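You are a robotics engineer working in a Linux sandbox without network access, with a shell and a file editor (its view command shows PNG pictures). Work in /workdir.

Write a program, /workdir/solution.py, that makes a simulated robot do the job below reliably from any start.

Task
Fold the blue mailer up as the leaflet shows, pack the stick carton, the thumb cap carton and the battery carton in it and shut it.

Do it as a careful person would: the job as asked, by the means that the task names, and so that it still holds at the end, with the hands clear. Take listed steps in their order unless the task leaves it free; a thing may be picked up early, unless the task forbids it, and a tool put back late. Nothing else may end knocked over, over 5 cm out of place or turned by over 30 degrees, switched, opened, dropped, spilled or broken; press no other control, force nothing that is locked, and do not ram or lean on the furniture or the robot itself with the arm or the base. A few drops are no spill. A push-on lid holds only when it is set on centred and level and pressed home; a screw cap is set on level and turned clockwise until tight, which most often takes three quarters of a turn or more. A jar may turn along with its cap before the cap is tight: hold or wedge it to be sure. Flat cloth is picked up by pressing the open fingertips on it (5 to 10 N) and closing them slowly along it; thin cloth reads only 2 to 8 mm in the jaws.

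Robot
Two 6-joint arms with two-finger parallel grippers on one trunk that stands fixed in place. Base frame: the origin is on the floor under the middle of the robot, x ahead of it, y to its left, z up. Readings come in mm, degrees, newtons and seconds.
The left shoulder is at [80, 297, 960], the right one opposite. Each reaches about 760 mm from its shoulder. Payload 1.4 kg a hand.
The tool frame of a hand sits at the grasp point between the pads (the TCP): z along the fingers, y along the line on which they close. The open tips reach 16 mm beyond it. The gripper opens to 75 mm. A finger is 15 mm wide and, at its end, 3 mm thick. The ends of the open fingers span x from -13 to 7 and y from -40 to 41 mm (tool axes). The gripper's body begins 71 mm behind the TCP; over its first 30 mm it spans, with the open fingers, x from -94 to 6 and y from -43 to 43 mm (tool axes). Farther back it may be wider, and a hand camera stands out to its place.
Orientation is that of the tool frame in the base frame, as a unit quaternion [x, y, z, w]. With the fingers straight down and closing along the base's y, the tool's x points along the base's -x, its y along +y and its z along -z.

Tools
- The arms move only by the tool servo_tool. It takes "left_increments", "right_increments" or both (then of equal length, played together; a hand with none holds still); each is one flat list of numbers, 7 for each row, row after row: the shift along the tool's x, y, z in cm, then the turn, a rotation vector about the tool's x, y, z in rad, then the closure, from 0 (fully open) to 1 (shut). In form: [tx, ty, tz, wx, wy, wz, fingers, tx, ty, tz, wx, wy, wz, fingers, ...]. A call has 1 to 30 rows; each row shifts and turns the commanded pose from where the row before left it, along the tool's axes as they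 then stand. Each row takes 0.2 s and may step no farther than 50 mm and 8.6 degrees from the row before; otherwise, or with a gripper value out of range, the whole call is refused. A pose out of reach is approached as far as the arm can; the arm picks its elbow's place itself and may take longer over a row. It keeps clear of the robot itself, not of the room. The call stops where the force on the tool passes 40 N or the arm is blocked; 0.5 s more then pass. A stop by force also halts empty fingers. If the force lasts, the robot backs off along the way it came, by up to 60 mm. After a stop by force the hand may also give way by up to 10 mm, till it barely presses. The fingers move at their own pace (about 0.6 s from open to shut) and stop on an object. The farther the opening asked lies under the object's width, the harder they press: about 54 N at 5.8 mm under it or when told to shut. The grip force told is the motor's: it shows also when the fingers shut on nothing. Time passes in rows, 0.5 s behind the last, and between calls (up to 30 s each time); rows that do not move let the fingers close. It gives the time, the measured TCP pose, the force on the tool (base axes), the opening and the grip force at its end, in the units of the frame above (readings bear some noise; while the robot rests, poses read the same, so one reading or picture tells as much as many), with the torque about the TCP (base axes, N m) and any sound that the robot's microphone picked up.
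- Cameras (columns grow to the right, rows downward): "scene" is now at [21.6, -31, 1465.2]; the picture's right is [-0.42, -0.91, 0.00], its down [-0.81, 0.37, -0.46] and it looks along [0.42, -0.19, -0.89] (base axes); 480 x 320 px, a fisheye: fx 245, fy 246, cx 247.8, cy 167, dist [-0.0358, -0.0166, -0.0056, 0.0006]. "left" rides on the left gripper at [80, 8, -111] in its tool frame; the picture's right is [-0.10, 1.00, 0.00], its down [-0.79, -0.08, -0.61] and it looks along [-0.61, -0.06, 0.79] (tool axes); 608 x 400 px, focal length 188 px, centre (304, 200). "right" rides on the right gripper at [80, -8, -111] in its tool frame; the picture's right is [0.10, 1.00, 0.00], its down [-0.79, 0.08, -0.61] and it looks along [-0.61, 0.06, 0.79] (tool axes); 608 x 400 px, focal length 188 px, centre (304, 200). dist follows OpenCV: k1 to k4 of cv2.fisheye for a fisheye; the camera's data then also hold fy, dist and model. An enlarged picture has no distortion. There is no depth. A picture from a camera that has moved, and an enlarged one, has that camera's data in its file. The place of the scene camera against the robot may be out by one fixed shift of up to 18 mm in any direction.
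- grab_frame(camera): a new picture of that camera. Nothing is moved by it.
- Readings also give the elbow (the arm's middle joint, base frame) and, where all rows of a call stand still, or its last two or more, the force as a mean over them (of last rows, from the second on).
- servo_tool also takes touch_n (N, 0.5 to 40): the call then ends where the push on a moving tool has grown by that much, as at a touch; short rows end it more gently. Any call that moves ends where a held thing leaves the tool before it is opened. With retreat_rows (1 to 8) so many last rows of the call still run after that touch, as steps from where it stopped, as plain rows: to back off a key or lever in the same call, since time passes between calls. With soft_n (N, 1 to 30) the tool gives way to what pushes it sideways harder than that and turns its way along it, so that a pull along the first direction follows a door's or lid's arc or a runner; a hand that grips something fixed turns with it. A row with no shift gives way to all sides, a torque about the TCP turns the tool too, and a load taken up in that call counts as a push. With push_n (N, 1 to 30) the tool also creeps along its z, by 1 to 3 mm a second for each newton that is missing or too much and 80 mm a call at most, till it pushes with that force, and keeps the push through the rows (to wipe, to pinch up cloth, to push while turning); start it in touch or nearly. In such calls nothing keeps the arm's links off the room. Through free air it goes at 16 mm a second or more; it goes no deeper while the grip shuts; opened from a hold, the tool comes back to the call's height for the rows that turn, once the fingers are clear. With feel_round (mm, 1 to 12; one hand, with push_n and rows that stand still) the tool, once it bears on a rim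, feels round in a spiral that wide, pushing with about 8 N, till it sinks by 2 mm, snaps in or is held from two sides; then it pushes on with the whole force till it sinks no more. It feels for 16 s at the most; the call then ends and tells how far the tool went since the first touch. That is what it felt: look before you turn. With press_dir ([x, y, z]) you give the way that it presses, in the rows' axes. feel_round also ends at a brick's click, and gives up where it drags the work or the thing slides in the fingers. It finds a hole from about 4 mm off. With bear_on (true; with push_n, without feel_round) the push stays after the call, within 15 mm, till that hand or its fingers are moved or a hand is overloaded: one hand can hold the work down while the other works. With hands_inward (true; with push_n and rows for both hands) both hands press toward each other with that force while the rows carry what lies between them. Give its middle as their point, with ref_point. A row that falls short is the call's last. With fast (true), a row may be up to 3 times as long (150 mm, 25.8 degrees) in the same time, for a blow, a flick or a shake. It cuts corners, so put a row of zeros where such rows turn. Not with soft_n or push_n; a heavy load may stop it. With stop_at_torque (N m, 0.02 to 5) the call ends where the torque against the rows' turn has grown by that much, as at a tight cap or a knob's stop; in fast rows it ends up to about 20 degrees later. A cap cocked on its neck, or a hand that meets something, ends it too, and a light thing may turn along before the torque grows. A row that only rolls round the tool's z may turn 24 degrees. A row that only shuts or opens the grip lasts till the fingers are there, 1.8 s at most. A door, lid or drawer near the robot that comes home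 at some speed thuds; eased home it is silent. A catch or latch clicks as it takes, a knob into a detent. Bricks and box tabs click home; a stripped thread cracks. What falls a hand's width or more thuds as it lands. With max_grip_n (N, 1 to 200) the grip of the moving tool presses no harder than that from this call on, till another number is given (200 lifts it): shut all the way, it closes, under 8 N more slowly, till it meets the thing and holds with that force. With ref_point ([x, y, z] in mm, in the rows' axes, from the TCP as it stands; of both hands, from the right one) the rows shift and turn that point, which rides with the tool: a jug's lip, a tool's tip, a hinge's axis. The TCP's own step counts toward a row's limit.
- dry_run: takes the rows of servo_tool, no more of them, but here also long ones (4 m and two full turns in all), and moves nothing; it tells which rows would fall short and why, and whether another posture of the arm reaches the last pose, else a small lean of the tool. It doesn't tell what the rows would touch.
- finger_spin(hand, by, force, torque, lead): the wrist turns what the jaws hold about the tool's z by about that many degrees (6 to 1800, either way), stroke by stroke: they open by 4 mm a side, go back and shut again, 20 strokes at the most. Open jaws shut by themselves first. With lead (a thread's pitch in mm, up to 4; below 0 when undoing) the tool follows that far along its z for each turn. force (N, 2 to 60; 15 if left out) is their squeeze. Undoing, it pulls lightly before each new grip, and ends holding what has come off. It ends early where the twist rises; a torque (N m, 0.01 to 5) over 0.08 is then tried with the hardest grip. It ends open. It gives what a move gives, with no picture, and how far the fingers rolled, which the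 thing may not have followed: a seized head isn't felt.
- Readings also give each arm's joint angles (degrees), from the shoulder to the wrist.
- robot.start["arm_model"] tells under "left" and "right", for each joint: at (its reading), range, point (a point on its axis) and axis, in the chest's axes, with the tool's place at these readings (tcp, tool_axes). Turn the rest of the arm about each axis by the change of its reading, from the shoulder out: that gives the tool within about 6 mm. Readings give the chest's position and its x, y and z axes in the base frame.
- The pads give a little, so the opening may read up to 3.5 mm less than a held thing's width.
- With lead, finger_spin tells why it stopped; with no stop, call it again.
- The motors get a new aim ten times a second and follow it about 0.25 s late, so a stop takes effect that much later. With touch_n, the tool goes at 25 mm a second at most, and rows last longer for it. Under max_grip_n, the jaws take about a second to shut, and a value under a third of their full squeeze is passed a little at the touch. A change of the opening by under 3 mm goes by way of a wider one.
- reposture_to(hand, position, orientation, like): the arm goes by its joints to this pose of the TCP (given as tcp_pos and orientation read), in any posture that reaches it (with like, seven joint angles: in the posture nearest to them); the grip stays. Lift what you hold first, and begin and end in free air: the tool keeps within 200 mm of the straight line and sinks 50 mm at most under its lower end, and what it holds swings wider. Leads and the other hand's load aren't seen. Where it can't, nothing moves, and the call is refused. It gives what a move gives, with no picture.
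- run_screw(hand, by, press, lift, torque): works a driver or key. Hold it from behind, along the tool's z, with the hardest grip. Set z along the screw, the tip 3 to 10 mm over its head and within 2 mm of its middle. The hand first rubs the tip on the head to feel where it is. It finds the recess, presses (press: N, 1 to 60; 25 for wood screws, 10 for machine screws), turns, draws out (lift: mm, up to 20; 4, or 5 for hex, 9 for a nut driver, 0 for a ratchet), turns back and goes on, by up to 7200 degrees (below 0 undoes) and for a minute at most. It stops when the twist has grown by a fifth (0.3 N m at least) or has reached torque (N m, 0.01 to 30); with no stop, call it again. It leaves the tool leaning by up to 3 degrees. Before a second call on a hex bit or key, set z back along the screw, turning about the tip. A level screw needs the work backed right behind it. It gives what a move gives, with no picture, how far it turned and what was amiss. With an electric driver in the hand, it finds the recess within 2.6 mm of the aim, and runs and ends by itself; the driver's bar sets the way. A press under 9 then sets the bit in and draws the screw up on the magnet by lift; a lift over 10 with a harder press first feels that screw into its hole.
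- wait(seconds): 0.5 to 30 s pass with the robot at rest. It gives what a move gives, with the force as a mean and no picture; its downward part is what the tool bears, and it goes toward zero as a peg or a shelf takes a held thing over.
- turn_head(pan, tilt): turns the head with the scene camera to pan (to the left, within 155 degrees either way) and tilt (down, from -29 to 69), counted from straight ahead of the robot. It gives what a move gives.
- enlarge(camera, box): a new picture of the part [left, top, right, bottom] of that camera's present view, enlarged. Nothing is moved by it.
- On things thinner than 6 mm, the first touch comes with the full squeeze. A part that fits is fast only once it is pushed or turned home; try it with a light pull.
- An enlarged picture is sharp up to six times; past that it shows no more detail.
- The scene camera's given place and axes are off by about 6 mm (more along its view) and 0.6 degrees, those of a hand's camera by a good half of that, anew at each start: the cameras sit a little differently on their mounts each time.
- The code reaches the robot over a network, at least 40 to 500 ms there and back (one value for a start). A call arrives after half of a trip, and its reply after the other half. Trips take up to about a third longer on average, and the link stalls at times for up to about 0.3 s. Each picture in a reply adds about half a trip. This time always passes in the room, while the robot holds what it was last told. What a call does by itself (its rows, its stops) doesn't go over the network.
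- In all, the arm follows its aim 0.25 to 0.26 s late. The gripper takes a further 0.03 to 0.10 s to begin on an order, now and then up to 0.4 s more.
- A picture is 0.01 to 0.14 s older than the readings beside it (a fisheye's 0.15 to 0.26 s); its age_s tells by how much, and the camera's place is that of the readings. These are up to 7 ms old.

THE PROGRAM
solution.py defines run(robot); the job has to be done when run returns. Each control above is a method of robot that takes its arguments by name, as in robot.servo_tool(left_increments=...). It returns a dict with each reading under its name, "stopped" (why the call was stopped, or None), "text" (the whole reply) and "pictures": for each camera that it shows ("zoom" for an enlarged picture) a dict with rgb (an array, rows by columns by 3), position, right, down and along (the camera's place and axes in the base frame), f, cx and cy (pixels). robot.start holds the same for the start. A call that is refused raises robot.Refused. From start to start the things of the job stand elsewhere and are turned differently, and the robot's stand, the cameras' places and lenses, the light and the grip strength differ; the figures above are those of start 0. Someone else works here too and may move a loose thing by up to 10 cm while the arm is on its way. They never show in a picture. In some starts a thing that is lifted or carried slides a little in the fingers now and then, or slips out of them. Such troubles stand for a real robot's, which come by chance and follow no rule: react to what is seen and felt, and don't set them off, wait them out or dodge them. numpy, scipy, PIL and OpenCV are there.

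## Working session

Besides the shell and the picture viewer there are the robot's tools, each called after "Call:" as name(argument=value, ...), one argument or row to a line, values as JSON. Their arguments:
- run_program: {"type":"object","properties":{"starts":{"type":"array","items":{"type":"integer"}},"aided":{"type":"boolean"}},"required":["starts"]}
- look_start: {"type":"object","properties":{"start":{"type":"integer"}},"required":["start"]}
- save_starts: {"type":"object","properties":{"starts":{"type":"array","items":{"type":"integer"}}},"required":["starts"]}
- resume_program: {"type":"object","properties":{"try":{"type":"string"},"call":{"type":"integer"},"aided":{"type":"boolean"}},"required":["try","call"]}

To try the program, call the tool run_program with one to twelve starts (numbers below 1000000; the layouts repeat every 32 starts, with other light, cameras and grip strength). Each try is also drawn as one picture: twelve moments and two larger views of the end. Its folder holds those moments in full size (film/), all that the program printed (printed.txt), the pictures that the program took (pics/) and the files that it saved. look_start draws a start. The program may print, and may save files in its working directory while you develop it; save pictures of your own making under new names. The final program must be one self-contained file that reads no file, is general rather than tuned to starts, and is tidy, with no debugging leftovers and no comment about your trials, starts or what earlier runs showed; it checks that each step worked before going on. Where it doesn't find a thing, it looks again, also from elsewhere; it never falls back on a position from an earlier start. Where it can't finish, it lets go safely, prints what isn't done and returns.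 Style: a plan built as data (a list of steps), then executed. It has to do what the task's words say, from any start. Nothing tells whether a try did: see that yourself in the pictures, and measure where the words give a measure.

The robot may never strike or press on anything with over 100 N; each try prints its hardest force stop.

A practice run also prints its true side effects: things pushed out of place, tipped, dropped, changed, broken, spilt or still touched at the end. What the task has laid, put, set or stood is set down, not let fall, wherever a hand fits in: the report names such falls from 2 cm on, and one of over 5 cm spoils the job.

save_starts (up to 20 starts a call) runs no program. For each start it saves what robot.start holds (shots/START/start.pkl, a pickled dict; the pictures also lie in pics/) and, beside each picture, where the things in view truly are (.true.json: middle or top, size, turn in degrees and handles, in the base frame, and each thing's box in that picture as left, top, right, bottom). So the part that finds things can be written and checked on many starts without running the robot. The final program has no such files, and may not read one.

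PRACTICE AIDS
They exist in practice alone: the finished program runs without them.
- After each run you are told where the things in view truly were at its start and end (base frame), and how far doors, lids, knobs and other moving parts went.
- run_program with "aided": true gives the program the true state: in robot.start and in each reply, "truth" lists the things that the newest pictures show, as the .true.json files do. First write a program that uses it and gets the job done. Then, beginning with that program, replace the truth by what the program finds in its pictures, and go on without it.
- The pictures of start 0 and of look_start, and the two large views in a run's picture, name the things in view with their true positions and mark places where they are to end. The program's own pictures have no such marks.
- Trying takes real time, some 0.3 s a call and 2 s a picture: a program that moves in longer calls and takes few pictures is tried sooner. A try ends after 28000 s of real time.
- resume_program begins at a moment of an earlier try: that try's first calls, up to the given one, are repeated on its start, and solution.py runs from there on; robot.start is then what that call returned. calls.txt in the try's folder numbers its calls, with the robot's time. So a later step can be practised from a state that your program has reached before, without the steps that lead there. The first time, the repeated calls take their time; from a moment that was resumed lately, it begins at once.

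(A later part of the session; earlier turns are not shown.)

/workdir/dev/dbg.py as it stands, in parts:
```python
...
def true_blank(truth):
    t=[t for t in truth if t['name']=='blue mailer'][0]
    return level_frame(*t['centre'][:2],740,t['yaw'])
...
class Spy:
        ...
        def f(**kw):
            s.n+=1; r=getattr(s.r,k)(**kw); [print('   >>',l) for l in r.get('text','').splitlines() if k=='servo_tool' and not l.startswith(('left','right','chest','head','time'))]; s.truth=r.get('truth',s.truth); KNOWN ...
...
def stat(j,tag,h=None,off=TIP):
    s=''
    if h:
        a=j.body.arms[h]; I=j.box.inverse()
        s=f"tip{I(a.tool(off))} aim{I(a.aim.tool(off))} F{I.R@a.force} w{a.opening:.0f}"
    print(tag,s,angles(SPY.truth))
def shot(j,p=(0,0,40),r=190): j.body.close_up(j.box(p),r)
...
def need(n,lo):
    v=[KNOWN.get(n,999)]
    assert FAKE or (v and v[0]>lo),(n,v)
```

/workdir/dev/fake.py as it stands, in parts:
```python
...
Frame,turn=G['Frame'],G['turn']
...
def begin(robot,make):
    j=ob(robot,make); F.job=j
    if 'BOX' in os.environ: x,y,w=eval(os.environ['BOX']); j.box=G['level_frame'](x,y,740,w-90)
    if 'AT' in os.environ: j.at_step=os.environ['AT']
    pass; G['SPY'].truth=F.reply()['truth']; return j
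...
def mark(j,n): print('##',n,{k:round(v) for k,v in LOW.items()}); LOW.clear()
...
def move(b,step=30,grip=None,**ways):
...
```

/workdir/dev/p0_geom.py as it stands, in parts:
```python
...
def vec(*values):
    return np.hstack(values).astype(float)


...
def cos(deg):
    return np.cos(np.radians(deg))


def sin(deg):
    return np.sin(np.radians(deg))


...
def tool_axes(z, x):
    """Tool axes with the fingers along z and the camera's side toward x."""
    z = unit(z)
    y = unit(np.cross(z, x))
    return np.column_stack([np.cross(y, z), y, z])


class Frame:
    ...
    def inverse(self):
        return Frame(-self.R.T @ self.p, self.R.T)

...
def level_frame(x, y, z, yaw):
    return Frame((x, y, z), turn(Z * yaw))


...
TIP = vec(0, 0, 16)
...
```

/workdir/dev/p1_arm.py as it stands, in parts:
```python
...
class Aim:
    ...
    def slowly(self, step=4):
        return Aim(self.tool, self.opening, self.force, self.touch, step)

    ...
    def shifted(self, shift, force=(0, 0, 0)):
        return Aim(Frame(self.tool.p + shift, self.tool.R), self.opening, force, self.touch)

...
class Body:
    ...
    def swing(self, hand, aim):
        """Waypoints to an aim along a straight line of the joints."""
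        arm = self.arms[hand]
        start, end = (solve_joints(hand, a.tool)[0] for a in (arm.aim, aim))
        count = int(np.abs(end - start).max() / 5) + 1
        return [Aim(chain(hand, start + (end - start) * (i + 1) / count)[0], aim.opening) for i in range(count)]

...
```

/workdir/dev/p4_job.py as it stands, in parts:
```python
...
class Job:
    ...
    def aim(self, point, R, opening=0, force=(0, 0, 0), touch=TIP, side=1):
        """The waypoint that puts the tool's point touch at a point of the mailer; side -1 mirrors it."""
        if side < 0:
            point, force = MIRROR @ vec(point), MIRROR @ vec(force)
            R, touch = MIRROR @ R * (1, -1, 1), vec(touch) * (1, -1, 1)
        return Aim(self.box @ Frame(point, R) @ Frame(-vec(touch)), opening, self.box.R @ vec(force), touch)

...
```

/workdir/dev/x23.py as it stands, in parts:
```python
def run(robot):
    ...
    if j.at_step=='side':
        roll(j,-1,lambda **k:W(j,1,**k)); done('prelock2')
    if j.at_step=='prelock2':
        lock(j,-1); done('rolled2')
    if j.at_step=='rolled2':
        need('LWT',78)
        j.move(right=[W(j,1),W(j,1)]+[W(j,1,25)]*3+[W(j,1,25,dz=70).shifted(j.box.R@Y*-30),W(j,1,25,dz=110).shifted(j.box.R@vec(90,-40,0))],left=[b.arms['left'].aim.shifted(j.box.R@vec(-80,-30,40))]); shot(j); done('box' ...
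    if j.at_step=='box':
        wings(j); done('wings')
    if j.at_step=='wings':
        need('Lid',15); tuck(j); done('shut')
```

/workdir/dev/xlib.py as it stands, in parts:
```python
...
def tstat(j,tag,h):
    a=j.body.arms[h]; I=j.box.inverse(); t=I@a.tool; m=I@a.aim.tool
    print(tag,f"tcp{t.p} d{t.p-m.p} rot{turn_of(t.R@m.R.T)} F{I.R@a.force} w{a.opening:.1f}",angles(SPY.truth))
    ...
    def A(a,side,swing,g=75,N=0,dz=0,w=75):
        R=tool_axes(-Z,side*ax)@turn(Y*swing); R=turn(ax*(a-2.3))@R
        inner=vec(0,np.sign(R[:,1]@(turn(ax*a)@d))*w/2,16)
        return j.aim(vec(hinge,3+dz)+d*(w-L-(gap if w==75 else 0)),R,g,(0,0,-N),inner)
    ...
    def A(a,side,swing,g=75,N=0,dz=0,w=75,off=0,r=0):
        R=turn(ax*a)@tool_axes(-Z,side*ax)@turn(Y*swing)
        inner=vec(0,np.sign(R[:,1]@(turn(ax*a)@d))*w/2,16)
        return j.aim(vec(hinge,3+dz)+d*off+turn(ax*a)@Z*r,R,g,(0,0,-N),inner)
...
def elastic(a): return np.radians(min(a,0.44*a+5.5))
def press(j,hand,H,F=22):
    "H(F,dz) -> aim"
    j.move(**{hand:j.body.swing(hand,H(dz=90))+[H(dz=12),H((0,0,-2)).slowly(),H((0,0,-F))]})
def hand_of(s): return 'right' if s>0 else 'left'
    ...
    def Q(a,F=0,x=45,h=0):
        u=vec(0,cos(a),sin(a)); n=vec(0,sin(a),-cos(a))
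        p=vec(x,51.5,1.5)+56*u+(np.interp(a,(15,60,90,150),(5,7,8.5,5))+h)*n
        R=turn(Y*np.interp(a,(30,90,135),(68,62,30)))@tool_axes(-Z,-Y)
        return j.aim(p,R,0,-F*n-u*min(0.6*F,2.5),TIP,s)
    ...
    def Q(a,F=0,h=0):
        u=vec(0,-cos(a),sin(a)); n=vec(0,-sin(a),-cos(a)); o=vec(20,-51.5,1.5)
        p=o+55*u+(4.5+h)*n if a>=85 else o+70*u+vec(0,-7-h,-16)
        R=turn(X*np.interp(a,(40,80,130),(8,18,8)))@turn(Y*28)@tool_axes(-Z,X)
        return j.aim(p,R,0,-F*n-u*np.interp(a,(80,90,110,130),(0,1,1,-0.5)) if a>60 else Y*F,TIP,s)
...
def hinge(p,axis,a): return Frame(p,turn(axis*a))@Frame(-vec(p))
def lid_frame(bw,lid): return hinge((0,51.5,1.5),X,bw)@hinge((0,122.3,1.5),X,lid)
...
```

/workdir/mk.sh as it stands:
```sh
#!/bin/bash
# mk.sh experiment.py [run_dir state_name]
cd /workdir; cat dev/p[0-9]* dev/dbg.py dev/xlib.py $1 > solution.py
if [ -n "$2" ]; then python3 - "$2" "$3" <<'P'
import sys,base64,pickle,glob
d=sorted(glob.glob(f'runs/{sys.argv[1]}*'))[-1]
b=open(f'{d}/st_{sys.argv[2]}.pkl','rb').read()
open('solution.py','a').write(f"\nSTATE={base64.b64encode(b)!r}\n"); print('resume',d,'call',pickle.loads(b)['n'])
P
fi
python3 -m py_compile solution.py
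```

```bash
cd /workdir
cat >> dev/xlib.py <<'E'
def WG(j,s,bw,lid,a,g=0,back=0,F=0):
    P=lid_frame(bw,lid)@hinge((76.7,0,1.5),-Y,a); R=turn(Z*-(30-0.2*max(lid,0) if s<0 else 60-0.6*max(lid,0)))@tool_axes(-Y,X)
    return j.aim(P(vec(76.7+(43 if s<0 else 38),122.3+62,1.5)-back*R[:,2]),P.R@R,g,(0,0,-F),TIP,s)
def wings(j,top=44):
    b=j.body; bw=KNOWN.get('BW',90); l0=KNOWN.get('Lid',0); both=lambda f,**k:j.move(**{hand_of(s):f(s) for s in(1,-1)},**k)
    both(lambda s:b.swing(hand_of(s),WG(j,s,bw,l0,0,40,80))); 
    both(lambda s:[WG(j,s,bw,l0,0,40,80),WG(j,s,bw,l0,0,40,35),WG(j,s,bw,l0,0,40).slowly(10)]+[WG(j,s,bw,l0,0,g) for g in(25,12,0,0,0,0)],grip=20); tstat(j,'pinch','left')
    j.box=level_frame(430,0,740,-90); both(lambda s:[WG(j,s,bw,l0,0).shifted(Z*5).slowly(8)])
    both(lambda s:[WG(j,s,bw,0,a,F=2) for a in range(0,99,7)]); tstat(j,'folded','left')
    both(lambda s:[WG(j,s,bw,l,np.interp(l,(15,30,top),(98,92,87)),F=3) for l in range(0,top+1,4)]); shot(j,(0,20,100),180); tstat(j,'pulled','left'); tstat(j,'pulled','right'); mark(j,'pulled')
def letgo(j,top=44):
    b=j.body; bw=90
    for s in(1,-1):
        h=hand_of(s); A=lambda *a:WG(j,s,bw,top,87,*a)
        j.move(**{h:[A(0)]+[A(32)]*3},grip=200); tstat(j,'open',h)
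        j.move(**{h:[A(32,35),A(32,50).shifted(j.box.R@vec(20*s,0,20)),A(32,50).shifted(j.box.R@vec(110*s,0,60))]}); shot(j,(0,20,100),180); tstat(j,'away',h)
E
sed -i "s/        wings(j); done('wings')/        wings(j); j.at_step='pulled'\n    if j.at_step=='pulled':\n        letgo(j); done('wings')/" dev/x23.py;  ./mk.sh dev/x23.py 069 box; python3 dev/fake.py | grep -E '!!|##|Error'
```

```text
resume runs/069_start11 call 177
   !! arms 13 mm at row 28 balls [25, 34]
   !! arms 12 mm at row 2 balls [25, 34]
## pulled {'rm': 15, 'rc': 45, 'lm': 14, 'lc': 53}
   !! right margin 1 chest 23 at [190.6 -83.3 164.7] q [ 38. -18. 174. -51. 123.  11.]
## wings {'rm': 1, 'rc': 19, 'lm': 16, 'lc': 20}
## shut {'rm': 4, 'rc': 29, 'lm': 4, 'lc': 35}
```

Call:
resume_program(
  try="069_start11",
  call=177,
  aided=true,
)

```text
start 11: the program ran to its end; ended at 570 s after 30 calls; force stops 0; side effects: none; picture: runs/071_start11/film.png
truly, at the start (base frame, mm): blue mailer middle [407.0, 59.0, 741.0], turned -83.0 degrees; stick carton middle [381.0, -243.0, 748.0], turned 163.0 degrees; blue mailer inside top [411.0, 59.0, 743.0], turned -83.0 degrees; thumb cap carton middle [583.0, -174.0, 748.0], turned 2.0 degrees; battery carton middle [354.0, -139.0, 748.0], turned -106.0 degrees; blue mailer front wall middle [321.0, 48.0, 741.0], turned to 0.0 degrees (shut 90.0, open 0.0); blue mailer right front ear middle [336.0, -59.0, 741.0], turned to -0.0 degrees (shut 90.0, open 0.0); blue mailer left front ear middle [308.0, 155.0, 741.0], turned to -0.0 degrees (shut 90.0, open 0.0); blue mailer right inner wall middle [432.0, -140.0, 741.0], turned to -0.0 degrees (shut 90.0, open 0.0); blue mailer right wall top middle [428.0, -103.0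, 741.0], turned to -0.0 degrees (shut 90.0, open 0.0); blue mailer right outer wall middle [423.0, -64.0, 741.0], turned to -0.0 degrees (shut 90.0, open 0.0); blue mailer left outer wall middle [391.0, 182.0, 741.0], turned to -0.0 degrees (shut 90.0, open 0.0); blue mailer left wall top middle [386.0, 220.0, 741.0], turned to -0.0 degrees (shut 90.0, open 0.0); blue mailer back wall middle [493.0, 70.0, 741.0], turned to -0.0 degrees (shut 90.0, open 0.0); blue mailer right back ear middle [505.0, -37.0, 741.0], turned to 0.0 degrees (shut 90.0, open 0.0); blue mailer left inner wall middle [381.0, 258.0, 741.0], turned to -0.0 degrees (shut 90.0, open 0.0)
truly, at the end (base frame, mm): blue mailer middle [297.0, -51.0, 741.0], turned -12.0 degrees; stick carton middle [393.0, -212.0, 748.0], turned -179.0 degrees; blue mailer inside top [298.0, -47.0, 743.0], turned -12.0 degrees; thumb cap carton middle [583.0, -174.0, 748.0], turned 2.0 degrees; battery carton middle [499.0, -279.0, 748.0], turned 178.0 degrees; blue mailer right lid wing middle [391.0, -54.0, 855.0], turned to 54.7 degrees (shut 90.0, open 0.0); blue mailer tuck flap middle [301.0, -35.0, 940.0], turned to 1.3 degrees (shut 90.0, open 0.0); blue mailer lid middle [306.0, -15.0, 861.0], turned to 13.6 degrees (shut 90.0, open 0.0); blue mailer right wall top middle [381.0, -69.0, 813.0], turned to 86.6 degrees (shut 90.0, open 0.0); blue mailer right front ear middle [374.0, -101.0, 778.0], turned to 89.4 degrees (shut 90.0, open 0.0); blue mailer right inner wall middle [377.0, -69.0, 778.0], turned to 92.8 degrees (shut 90.0, open 0.0); blue mailer right outer wall middle [384.0, -70.0, 777.0], turned to 89.6 degrees (shut 90.0, open 0.0); blue mailer back wall middle [308.0, -2.0, 777.0],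 turned to 91.1 degrees (shut 90.0, open 0.0); blue mailer left lid wing middle [210.0, -13.0, 855.0], turned to 49.3 degrees (shut 90.0, open 0.0); blue mailer front wall middle [286.0, -105.0, 777.0], turned to 84.5 degrees (shut 90.0, open 0.0); blue mailer left wall top middle [214.0, -33.0, 813.0], turned to 89.7 degrees (shut 90.0, open 0.0)
truly, parts that move: blue mailer front wall turns from 90 (shut) to 0 (open) degrees: 0 at the start, 0 to 84.5 on the way, 84.5 at the end; blue mailer right front ear turns from 90 (shut) to 0 (open) degrees: -0 at the start, -0 to 89.5 on the way, 89.4 at the end; blue mailer left front ear turns from 90 (shut) to 0 (open) degrees: -0 at the start, -0 to 89.8 on the way, 89.6 at the end; blue mailer right inner wall turns from 90 (shut) to 0 (open) degrees: -0 at the start, -0 to 98.9 on the way, 92.8 at the end; blue mailer right wall top turns from 90 (shut) to 0 (open) degrees: -0 at the start, -0 to 86.6 on the way, 86.6 at the end; blue mailer right outer wall turns from 90 (shut) to 0 (open) degrees: -0 at the start, -0 to 89.7 on the way, 89.6 at the end; blue mailer left outer wall turns from 90 (shut) to 0 (open) degrees: -0 at the start, -0 to 89.6 on the way, 89.6 at the end; blue mailer left wall top turns from 90 (shut) to 0 (open) degrees: -0 at the start, -0 to 89.7 on the way, 89.7 at the end
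 M(431,-1,741) -89 t0 LFE=90 LIW=90 LLW=88 LOW=90 LWT=90 Lid=36 RFE=90 RIW=99 RLW=88 ROW=90 RWT=80
## pulled call 183 M(431,-1,741) -89 t0 LFE=90 LIW=90 LLW=88 LOW=90 LWT=90 Lid=36 RFE=90 RIW=99 RLW=88 ROW=90 RWT=80
open tcp[ 80.8 -34.   92.3] d[ 1.7  0.5 -1.7] rot[-0.4 -0.2  0. ] F[0.1 0.6 0.8] w32.7 M(431,-1,741) -89 t0 LFE=90 LIW=90 LLW=88 LOW=90 LWT=90 Lid=36 RFE=90 RIW=99 RLW=88 ROW=90 RWT=80
away tcp[189.5 -83.  167.2] d[-1.1  0.3  2.4] rot[-0.   0.3  0.1] F[-0.9  1.3 -1. ] w32.7 M(431,-1,741) -89 t0 BW=91 FW=84 LFE=90 LIW=90 LLW=88 LOW=90 LWT=90 Lid=36 RLW=88 RWT=80 TF=-4
open tcp[-79.1 -35.1  97.2] d[0.1 1.9 3.5] rot[ 1.2 -0.5  1.1] F[-0.7 -1.1  1.7] w32.7 M(431,-3,741) -88 t0 BW=91 FW=84 LFE=90 LIW=90 LLW=72 LOW=90 LWT=90 Lid=16 RLW=79 RWT=80 TF=-1
away tcp[-188.4  -81.8  176.1] d[1.8 0.6 1.3] rot[ 0.9 -0.5  0. ] F[0.8 0.8 0.9] w32.3 M(431,-3,741) -88 t0 LFE=90 LIW=90 LLW=51 LOW=90 LWT=90 RFE=90 RIW=99 RLW=77 ROW=90 RWT=80 TF=-1
## wings call 189 M(431,-3,741) -88 t0 LFE=90 LIW=90 LLW=51 LOW=90 LWT=90 RFE=90 RIW=99 RLW=77 ROW=90 RWT=80 TF=-1
hold tip[119.6 -25.   21.9] aim[87.8  5.  71.9] F[1.5 1.3 0.6] w60 M(431,2,741) -89 t0 BW=91 FW=84 LFE=90 LLW=50 LWT=90 Lid=15 RFE=90 RIW=99 RLW=77 ROW=90 RWT=80
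at tip[-18.1  15.3 207.5] aim[-18.   10.8 214.6] F[0.7 5.9 2.5] w0 M(430,3,742) -89 t0 BW=91 FW=84 LLW=50 LWT=90 Lid=14 RFE=90 RIW=99 RLW=75 ROW=90 RWT=80
to 60 tip[-19.9 -52.9 129.9] aim[-18.  -68.7 131.4] F[-0.1  3.1  0.9] w0 M(336,-19,741) -39 t0 BW=91 LLW=50 LWT=90 Lid=16 RBE=90 RFE=89 RIW=94 RLW=75 ROW=90 RWT=86 TF=7
to 120 tip[-26.9 -10.2 101.5] aim[-18.  -37.5  95.8] F[-2.  -3.4  0.7] w0 M(314,-33,742) -25 t0 BW=91 FW=84 LLW=49 LWT=90 Lid=14 RFE=89 RIW=94 RLW=72 ROW=90 RWT=86 TF=2
in tip[-22.   -9.8  96.1] aim[-18.  -47.7  77.1] F[-3.   0.7  3.6] w0 M(312,-34,742) -23 t0 BW=91 FW=84 LLW=49 LWT=90 Lid=15 RFE=89 RIW=93 RLW=71 ROW=90 RWT=86 TF=2
off tip[-20.6 -58.3 145.1] aim[-18.  -65.4 147.9] F[ 0.4  1.4 -1.3] w0 M(297,-51,741) -12 t0 BW=91 FW=84 LLW=49 LWT=90 Lid=13 RFE=89 RIW=93 RLW=56 ROW=90 RWT=87 TF=1
shut tip[-43.5 -47.1  32.9] aim[-20.  -32.6  72.2] F[-0.5 -1.   0.8] w0 M(297,-51,741) -12 t0 BW=91 FW=84 LIW=90 LOW=90 LWT=90 Lid=14 RFE=89 RIW=93 RLW=55 ROW=90 RWT=87
end tip[-21.  -29.6 168. ] aim[-20.  -34.5 172.2] F[ 0.4  1.4 -1.8] w0 M(297,-51,741) -12 t0 BW=91 FW=84 LLW=49 LWT=90 Lid=14 RFE=89 RIW=93 RLW=55 ROW=90 RWT=87 TF=1
## shut call 207 M(297,-51,741) -12 t0 BW=91 FW=84 LLW=49 LWT=90 Lid=14 RFE=89 RIW=93 RLW=55 ROW=90 RWT=87 TF=1
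```

```bash
cd /workdir
cat >> dev/xlib.py <<'E'
def LP(j,s,l,F=(0,0,0),gap=0,r=58,x=10,bw=90): return j.aim(lid_frame(bw,l)((x,122.3+r,-gap-np.interp(l,(30,90),(2.5,0)))),turn(X*np.interp(l,(30,70),(-8,0)))@turn(Y*30)@tool_axes(-Z,X),0,F,(6,0,16),s)
def lid_down(j,top=44):
    b=j.body; bw=90; l0=KNOWN.get('Lid',36)
    def off(s):
        h=hand_of(s); A=lambda *a:WG(j,s,bw,top,87,*a)
        j.move(**{h:[A(0)]+[A(26)]*3+[A(26,35),A(26,45).shifted(j.box.R@vec(20*s,0,20)),A(26,45).shifted(j.box.R@vec(90*s,20,50))]},grip=200); tstat(j,'away',h)
    off(1)
    j.move(right=b.swing('right',LP(j,1,l0,gap=25,x=110).shifted(Z*30))+[LP(j,1,l0,gap=25),LP(j,1,l0,(0,-.7,-2)).slowly()]); shot(j,(0,20,100),180); stat(j,'on lid','right')
    off(-1); stat(j,'held','right')
    j.move(right=[LP(j,1,l,(0,-1.2*cos(l),-np.interp(l,(36,90),(2.5,5)))).slowly(6) for l in range(int(l0)+4,90,4)]+[LP(j,1,90,(0,0,-8))]); shot(j,(0,0,70),160); stat(j,'down','right')
def HT(j,s): return lambda F=(0,0,0),dz=0: j.aim((86,12,74+dz),turn(Y*30)@turn(X*25)@tool_axes(-Z,-Y),0,F,(4,-2,16),s)
def over_edge(a,fw=84):
    F=vec(0,-51.5-71*cos(fw)-1.5,1.5+71*sin(fw))
    L=np.arange(90,30,-.25); d=[(lid_frame(90,l)@hinge((0,221.9,1.5),X,a)).inverse()(F)[2] for l in L]
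    return L[np.argmax(np.array(d)>3)]
def TQ(j,s,lid,a,F=0,gap=0,r=54,T=0):
    P=lid_frame(90,lid)@hinge((0,221.9,1.5),X,a); t=lid+a
    R=turn(X*np.interp(t,(45,100,160),(-5,5,27)))@turn(Y*35)@tool_axes(-Z,X)
    return j.aim(P((-15,221.9+r,-gap-np.interp(t,(45,90,120,160),(2,0,2,3)))),R,0,F*P.R@Z-T*P.R@Y,(6,0,16),s)
def tuck(j,s=1):
    b=j.body; h=hand_of(s); o=hand_of(-s); mv=lambda w,**k:j.move(**{h:w},**k); Q=lambda *a,**k:TQ(j,s,*a,**k)
    press(j,o,HT(j,-s),22); stat(j,'hold',o); b.robot.wait(seconds=5)
    mv([LP(j,1,l) for l in (85,70,55,45)]+[LP(j,1,40,gap=20)]); shot(j,(0,0,100),180); stat(j,'free',h); l0=KNOWN.get('Lid',46); mark(j,'trapped')
    mv([Q(l0,0,gap=20),Q(l0,0)]+[Q(l,np.interp(l,(l0,86),(0,10)),1) for l in np.linspace(l0,86,8)],step=15); stat(j,'edge',h)
    F=lambda a:1+0.24*elastic(a)/.045
    for A in(range(15,56,5),range(60,86,5),range(88,101,2)):
        mv([Q(over_edge(a),a,F(a),T=np.interp(a,(40,80),(0,1.5)),r=np.interp(a,(85,100),(54,48))) for a in A],step=12); shot(j,(0,-20,80),160); stat(j,f'to {A[-1]} {over_edge(A[-1])}',h)
    mv([Q(l,a,F(a),r=48,T=1.5) for l,a in((50,103),(46,108),(45,114),(45,120))],step=12); shot(j,(0,-20,80),160); stat(j,'clear',h)
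    mv([Q(l,np.interp(l,(45,60,70),(120,116,110)),F(110),r=np.interp(l,(45,55,70),(48,44,28)),T=-1) for l in range(48,71,3)],step=12); shot(j,(0,-20,80),160); stat(j,'in',h)
    mv([Q(70,105,0,gap=15,r=28),Q(70,105,0,gap=15,r=28).shifted(Z*70)]); shot(j,(0,-20,80),160); stat(j,'off',h)
    P=lambda l,F=0,gap=0:LP(j,s,l,(0,0,-F),gap,r=82)
    mv([P(60,gap=20),P(60)]+[P(l,4).slowly(6) for l in range(65,91,5)]+[P(90,14)]*3); shot(j,(0,0,70),150); stat(j,'shut',h)
    j.move(**{h:[P(90),P(90,gap=100)],o:[HT(j,-s)(),HT(j,-s)(dz=100)]}); b.robot.wait(seconds=5); shot(j,(0,0,70),150); stat(j,'end',h)
E
cat > dev/x26.py <<'E'
def run(robot):
    j=begin(robot,Job); b=j.body
    def done(n): j.box=true_blank(SPY.truth); mark(j,n); j.at_step=n
    if j.at_step=='pulled':
        lid_down(j); done('down'); need('Lid',70)
    if j.at_step=='down':
        tuck(j); done('shut')
E
./mk.sh dev/x26.py 071 pulled; python3 dev/fake.py | grep -E '!!|##|Error|^to'
```

```text
resume runs/071_start11 call 183
## down {'rm': 6, 'rc': 25, 'lm': 20, 'lc': 24}
## trapped {'lm': 26, 'lc': 57, 'rm': 20, 'rc': 99}
to 55 80.75 tip[-19.8 -88.4  55.4] aim[-19.9 -88.3  55.6] F[0. 0. 0.] w0 M(430,0,740) -90 t0 
to 85 65.75 tip[-19.8 -70.9  71.1] aim[-19.9 -70.8  71.3] F[0. 0. 0.] w0 M(430,0,740) -90 t0 
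to 100 49.75 tip[-19.8 -53.8 100.2] aim[-19.9 -53.7 100.5] F[0. 0. 0.] w0 M(430,0,740) -90 t0 
## shut {'rm': 24, 'rc': 90, 'lm': 55, 'lc': 90}
```

```bash
cd /workdir && ls dev && wc -l dev/*.py solution.py && cat dev/x26.py
```

```text
an1.py
an2.py
an3.py
an4.py
an5.py
an6.py
base.py
dbg.py
e1.py
e2.py
e3.py
e4.py
e5.py
e6.py
fake.py
lay.py
lay2.py
off.py
p0_geom.py
p1_arm.py
p2_vision.py
p3_calib.py
p4_job.py
scan.py
st.py
vis0.py
x1.py
x10.py
x11.py
x12.py
x13.py
x14.py
x15.py
x16.py
x17.py
x18.py
x19.py
x2.py
x20.py
x21.py
x22.py
x23.py
x24.py
x26.py
x3.py
x4.py
x5.py
x6.py
x7.py
x8.py
x9.py
xlib.py
     21 dev/an1.py
     29 dev/an2.py
     22 dev/an3.py
      9 dev/an4.py
     23 dev/an5.py
     22 dev/an6.py
    117 dev/base.py
     51 dev/dbg.py
     22 dev/e1.py
     15 dev/e2.py
     24 dev/e3.py
     22 dev/e4.py
     28 dev/e5.py
     19 dev/e6.py
     63 dev/fake.py
     24 dev/lay.py
     18 dev/lay2.py
      6 dev/off.py
    152 dev/p0_geom.py
    201 dev/p1_arm.py
     95 dev/p2_vision.py
     64 dev/p3_calib.py
     28 dev/p4_job.py
     12 dev/scan.py
      4 dev/st.py
     47 dev/vis0.py
     35 dev/x1.py
     25 dev/x10.py
     29 dev/x11.py
    126 dev/x12.py
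     34 dev/x13.py
     11 dev/x14.py
     48 dev/x15.py
     55 dev/x16.py
     11 dev/x17.py
     45 dev/x18.py
     17 dev/x19.py
     46 dev/x2.py
     12 dev/x20.py
     53 dev/x21.py
     72 dev/x22.py
     37 dev/x23.py
     14 dev/x24.py
      7 dev/x26.py
     18 dev/x3.py
     15 dev/x4.py
     16 dev/x5.py
     20 dev/x6.py
     18 dev/x7.py
     28 dev/x8.py
     21 dev/x9.py
    543 dev/xlib.py
   1143 solution.py
   3637 total
def run(robot):
    j=begin(robot,Job); b=j.body
    def done(n): j.box=true_blank(SPY.truth); mark(j,n); j.at_step=n
    if j.at_step=='pulled':
        lid_down(j); done('down'); need('Lid',70)
    if j.at_step=='down':
        tuck(j); done('shut')
```

```bash
cd /workdir && cat dev/p0_geom.py dev/p1_arm.py dev/p4_job.py
```

```text
import re

import cv2
import numpy as np
from scipy.optimize import least_squares
from scipy.spatial.transform import Rotation

HANDS = {"left": 1, "right": -1}
X, Y, Z = np.eye(3)


class Failed(Exception):
    """A step that could not be done."""


# ---------------------------------------------------------------- geometry

def vec(*values):
    return np.hstack(values).astype(float)


def unit(v):
    v = np.asarray(v, float)
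    return v / np.linalg.norm(v)


def turn(rotvec):
    """Rotation matrix of a rotation vector in degrees."""
    return cv2.Rodrigues(np.radians(np.asarray(rotvec, float)))[0]


def turn_of(R):
    """Rotation vector, in degrees, of a rotation matrix."""
    return np.degrees(Rotation.from_matrix(R).as_rotvec())


def cos(deg):
    return np.cos(np.radians(deg))


def sin(deg):
    return np.sin(np.radians(deg))


def heading(v):
    return np.degrees(np.arctan2(v[1], v[0]))


def wrap(deg, period=360):
    return (deg + period / 2) % period - period / 2


def lean(azimuth, tilt):
    """The downward direction, leant by tilt so that it points toward azimuth."""
    return vec(sin(tilt) * cos(azimuth), sin(tilt) * sin(azimuth), -cos(tilt))


def tool_axes(z, x):
    """Tool axes with the fingers along z and the camera's side toward x."""
    z = unit(z)
    y = unit(np.cross(z, x))
    return np.column_stack([np.cross(y, z), y, z])


class Frame:
    """A rigid placement: origin p and axes R."""

    def __init__(self, p=(0, 0, 0), R=np.eye(3)):
        self.p, self.R = np.array(p, float), np.array(R, float)

    def __call__(self, points):
        return np.asarray(points, float) @ self.R.T + self.p

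    def __matmul__(self, other):
        return Frame(self(other.p), self.R @ other.R)

    def inverse(self):
        return Frame(-self.R.T @ self.p, self.R.T)

    def toward(self, other, share):
        return Frame(self.p + share * (other.p - self.p), self.R @ turn(share * turn_of(self.R.T @ other.R)))


def level_frame(x, y, z, yaw):
    return Frame((x, y, z), turn(Z * yaw))


# -------------------------------------------------------------- kinematics

WRIST_TO_TCP = vec(44, 0, 166.3)
TIP = vec(0, 0, 16)
OPENING = 75.0


def shoulder(hand):
    return vec(60, 300 * HANDS[hand], 960)


def chain(hand, q):
    """Tool frame, joint points and joint axes at the angles q."""
    s = HANDS[hand]
    links = (((0, 0, 0), -s * Z, 0), ((20, 0, 0), Y, 0), ((0, 0, 264), Y, 0),
             ((-60, 0, 245), Y, 0), ((0, 0, 74), -s * X, 90), ((0, 0, 0), -s * Z, 0))
    p, R, points, axes = shoulder(hand), np.eye(3), [], []
    for angle, (link, axis, zero) in zip(q, links):
        p = p + R @ link
        points.append(p)
        axes.append(R @ axis)
        R = R @ turn(axis * (angle - zero))
    return Frame(p + R @ WRIST_TO_TCP, R), np.array(points), np.array(axes)


def solve_joints(hand, tool):
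    """Joint angles for a tool frame, and how far (degrees) they stay from their limits."""
    s = HANDS[hand]
    wrist = tool(-WRIST_TO_TCP) - shoulder(hand)
    yaw = heading(wrist)
    M = turn(-Z * yaw) @ tool.R
    pitch = wrap(np.degrees(np.arctan2(M[0, 2], M[2, 2])) - 120) + 120
    side = -np.degrees(np.arcsin(np.clip(M[1, 2], -1, 1)))
    roll = np.degrees(np.arctan2(M[1, 0], M[1, 1]))
    r, z = np.hypot(*wrist[:2]) - 20 - 74 * sin(pitch), wrist[2] - 74 * cos(pitch)
    upper, fore, span = 264.0, 252.24, np.hypot(r, z)
    bend = np.arccos(np.clip((span ** 2 - upper ** 2 - fore ** 2) / (2 * upper * fore), -1, 1))
    lift = np.degrees(np.arctan2(r, z) - np.arctan2(fore * np.sin(bend), upper + fore * np.cos(bend)))
    elbow = np.degrees(bend) + 13.76
    q = vec(-s * yaw, lift, elbow, pitch - lift - elbow, 90 - s * side, -s * roll)
    margin = min(88 - abs(q[3]), 88 - abs(side), 118 - abs(roll), 175 - elbow, (upper + fore - span) / 2)
    return q, margin


HAND_POINTS = np.array([(0, 0, 10), (88, 0, -124), (-70, 0, -85), (-44, 0, -130), (-20, 45, -65), (-20, -45, -65),
                        -WRIST_TO_TCP])
HAND_RADII = vec(0, 3, 24, 15, 0, 0, 15)


def chest_clearance(tool):
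    """How far (mm) the hand stays from the robot's chest."""
    points = tool(HAND_POINTS)
    return (np.hypot(np.maximum(points[:, 0] - 135, 0), np.maximum(points[:, 2] - 875, 0)) - 42 - HAND_RADII).min()


def joint_torques(points, axes, at, force):
    return np.cross(axes, at - points) @ force / 1000


def gravity_torques(tool, points, axes):
    masses = ((1.5, points[1:3].mean(0), 2), (1.0, points[2:4].mean(0), 3), (0.45, points[3], 3),
              (0.4, points[4], 4), (0.7, tool((-40, 0, -95)), 6))
    return sum(joint_torques(points, axes, at, -9.81 * kg * Z) * (np.arange(6) < n) for kg, at, n in masses)


# -------------------------------------------------------------------- arms

STIFFNESS = np.radians([80, 80, 80, 15, 10, 10])
TRAIL = vec(0.22, 0.75, 0.45, 0.33, 0.45, 0.38)
SAG = vec(0, 0.1, 0.1, 0.45, 0.15, 0)


class Aim:
    """A waypoint: a tool frame, the opening and the force that the fingertips are to give."""

    def __init__(self, tool, opening=0.0, force=(0, 0, 0), touch=TIP, step=None):
        self.tool, self.opening, self.force = tool, float(opening), np.array(force, float)
        self.touch, self.step = np.array(touch, float), step

    def slowly(self, step=4):
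        return Aim(self.tool, self.opening, self.force, self.touch, step)

    def toward(self, other, share):
        return Aim(self.tool.toward(other.tool, share), self.opening + share * (other.opening - self.opening),
                   self.force + share * (other.force - self.force), self.touch + share * (other.touch - self.touch))

    def shifted(self, shift, force=(0, 0, 0)):
        return Aim(Frame(self.tool.p + shift, self.tool.R), self.opening, force, self.touch)

    def opened(self, opening):
        return Aim(self.tool, opening, self.force, self.touch)


class Arm:
    """One arm: what it reads, what it was told, and how both differ from where it truly is."""

    def __init__(self, hand, reply):
        self.hand = hand
        self.errors = np.zeros(18)
        self.read(reply)
        self.settle()

    def read(self, reply):
        self.reading = Frame(reply[self.hand + "_tcp_pos"],
                             Rotation.from_quat(reply[self.hand + "_orientation"]).as_matrix())
        self.opening = reply[self.hand + "_grip_width"]
        self.force = vec(reply[self.hand + "_wrist_force"])

    def settle(self):
        """Take the measured pose as the commanded one, as the robot does after a stop."""
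        self.command = self.reading
        self.aim = Aim(self.tool, getattr(self, "aim", self).opening)
        self.joints = solve_joints(self.hand, self.reading)[0]
        self.slack = np.zeros(6)

    def base_error(self, errors):
        pivot = shoulder(self.hand)
        return Frame(pivot + errors[:3], turn(errors[3:6])) @ Frame(-pivot)

    def true_tool(self, reading, errors):
        q = solve_joints(self.hand, reading)[0]
        q = q + errors[6:12] + SAG * gravity_torques(*chain(self.hand, q))
        return self.base_error(errors) @ chain(self.hand, q)[0]

    def mount_error(self, errors):
        return Frame(errors[12:15], turn(errors[15:18]))

    @property
    def tool(self):
        return self.true_tool(self.reading, self.errors)

    def joints_for(self, tool):
        q, margin = solve_joints(self.hand, self.base_error(self.errors).inverse() @ tool)
        return q - self.errors[6:12] - SAG * gravity_torques(*chain(self.hand, q)), margin

    def margin(self, aims):
        room = []
        for aim in aims:
            q, margin = self.joints_for(aim.tool)
            tool = chain(self.hand, q)[0]
            room.append(min(solve_joints(self.hand, tool)[1], chest_clearance(tool)) if margin > 0 else margin)
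        return min(room)

    def path(self, aims, usual):
        """The waypoints filled in so that no step is longer than step mm or 6 degrees."""
        filled, last = [], self.aim
        for aim in aims:
            step = aim.step or usual
            length = max(np.linalg.norm(aim.tool.p - last.tool.p) / step,
                         np.linalg.norm(turn_of(last.tool.R.T @ aim.tool.R)) / min(6, step / 3),
                         np.linalg.norm(aim.force - last.force) / 5)
            count = max(1, int(np.ceil(length - 1e-6)))
            filled += [last.toward(aim, (i + 1) / count) for i in range(count)]
            last = aim
        return filled

    def rows_to(self, aim):
        """Servo rows to one waypoint, leading the joints by their friction and by the wanted force."""
        q = self.joints_for(aim.tool)[0]
        tool, points, axes = chain(self.hand, q)
        self.slack = np.clip(self.slack + 2 * (q - self.joints), -TRAIL, TRAIL)
        lead = joint_torques(points, axes, tool(aim.touch), aim.force) / STIFFNESS
        goal = chain(self.hand, q + self.slack + lead)[0]
        size = max(np.linalg.norm(goal.p - self.command.p) / 48,
                   np.linalg.norm(turn_of(self.command.R.T @ goal.R)) / 8.4)
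        count, start, rows = max(1, int(np.ceil(size))), self.command, []
        for i in range(count):
            following = start.toward(goal, (i + 1) / count)
            step = self.command.inverse() @ following
            rows.append([*step.p / 10, *np.radians(turn_of(step.R)), np.clip(1 - aim.opening / OPENING, 0, 1)])
            self.command = following
        self.aim, self.joints = aim, q
        return rows


class Body:
    """The robot with both arms."""

    def __init__(self, robot):
        self.robot = robot
        self.arms = {hand: Arm(hand, robot.start) for hand in HANDS}
        self.head_error = Frame()
        self.reply = robot.start

    def note(self, reply):
        self.reply = reply
        for arm in self.arms.values():
            arm.read(reply)

    def move(self, step=30, grip=None, **ways):
        """Play lists of waypoints, one list for each hand named; False if the robot would not go on."""
        paths = {hand: self.arms[hand].path(aims, step) for hand, aims in ways.items()}
        for _ in range(6):
            aims = {hand: arm.aim for hand, arm in self.arms.items()}
            reached = self.play(paths, grip)
            if reached is None:
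                return True
            print("STOPPED", self.reply["stopped"] or [l for l in self.reply["text"].splitlines() if "reach" in l])
            for arm in self.arms.values():
                arm.settle()
            if "left the tool" not in (self.reply["stopped"] or ""):
                break
            paths = {hand: paths[hand][reached:] or paths[hand][-1:] if hand in paths else [aims[hand]]
                     for hand in HANDS}
        return False

    def play(self, paths, grip):
        """Send the rows of these paths; the number of the waypoint at which the robot stopped, if it did."""
        rows, owners = {hand: [] for hand in paths}, []
        for i in range(max(map(len, paths.values()))):
            for hand, path in paths.items():
                rows[hand] += self.arms[hand].rows_to(path[min(i, len(path) - 1)])
            owners += [i] * (max(map(len, rows.values())) - len(owners))
            for played in rows.values():
                played += [[0] * 6 + played[-1][6:]] * (len(owners) - len(played))
        for first in range(0, len(owners), 30):
            self.note(self.robot.servo_tool(**({"max_grip_n": grip} if grip else {}), **{
                hand + "_increments": [float(v) for row in played[first:first + 30] for v in row]
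                for hand, played in rows.items()}))
            if self.reply["stopped"] or "out of reach" in self.reply["text"]:
                row = re.search(r"row (\d+)", self.reply["stopped"] or self.reply["text"])
                return owners[min(first + int(row[1]) - 1, len(owners) - 1)] if row else 0
        return None

    def swing(self, hand, aim):
        """Waypoints to an aim along a straight line of the joints."""
        arm = self.arms[hand]
        start, end = (solve_joints(hand, a.tool)[0] for a in (arm.aim, aim))
        count = int(np.abs(end - start).max() / 5) + 1
        return [Aim(chain(hand, start + (end - start) * (i + 1) / count)[0], aim.opening) for i in range(count)]

    def reposture(self, hand, tool):
        arm = self.arms[hand]
        self.note(self.robot.reposture_to(hand=hand, position=tool.p.tolist(),
                                          orientation=Rotation.from_matrix(tool.R).as_quat().tolist()))
        arm.settle()
        arm.command = tool

    def picture(self, camera):
        data = self.robot.grab_frame(camera=camera)["pictures"][camera]
        return View(data, self.camera_error(camera))

    def camera_error(self, camera):
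        if camera == "scene":
            return self.head_error
        arm = self.arms[camera]
        return arm.tool @ arm.mount_error(arm.errors) @ arm.reading.inverse()

    def face(self, point):
        """Turn the head toward a point and take a picture."""
        way = point - self.robot.start["pictures"]["scene"]["position"][2] * Z
        tilt = np.degrees(np.arctan2(-way[2], np.hypot(*way[:2])))
        self.note(self.robot.turn_head(pan=float(heading(way)), tilt=float(min(tilt, 68))))
        self.wide = self.picture("scene")
        return self.wide

    def close_up(self, point, radius):
        """An enlarged picture from the head of what lies within radius of a point."""
        middle = self.wide.project(point)
        half = self.wide.f * radius / np.linalg.norm(point - self.wide.frame.p)
        height, width = self.wide.rgb.shape[:2]
        box = np.clip(vec(middle - half, middle + half), 0, (width, height) * 2)
        data = self.robot.enlarge(camera="scene", box=[int(v) for v in box])["pictures"]["zoom"]
        return View(data, self.head_error)


# --------------------------------------------------------------------- job

MIRROR = np.diag([-1.0, 1, 1])


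class Job:
    """What is known of the mailer, and the moves that are made on it (in the mailer's own axes)."""

    def __init__(self, robot):
        self.body = Body(robot)
        self.box = None

    def aim(self, point, R, opening=0, force=(0, 0, 0), touch=TIP, side=1):
        """The waypoint that puts the tool's point touch at a point of the mailer; side -1 mirrors it."""
        if side < 0:
            point, force = MIRROR @ vec(point), MIRROR @ vec(force)
            R, touch = MIRROR @ R * (1, -1, 1), vec(touch) * (1, -1, 1)
        return Aim(self.box @ Frame(point, R) @ Frame(-vec(touch)), opening, self.box.R @ vec(force), touch)

    def move(self, step=30, **ways):
        return self.body.move(step=step, **ways)


def lower_pad(R, opening=OPENING):
    """The tip of the pad that hangs lower, in the tool's axes."""
    return vec(0, -np.sign(R[2, 1]) * opening / 2, 16)
```

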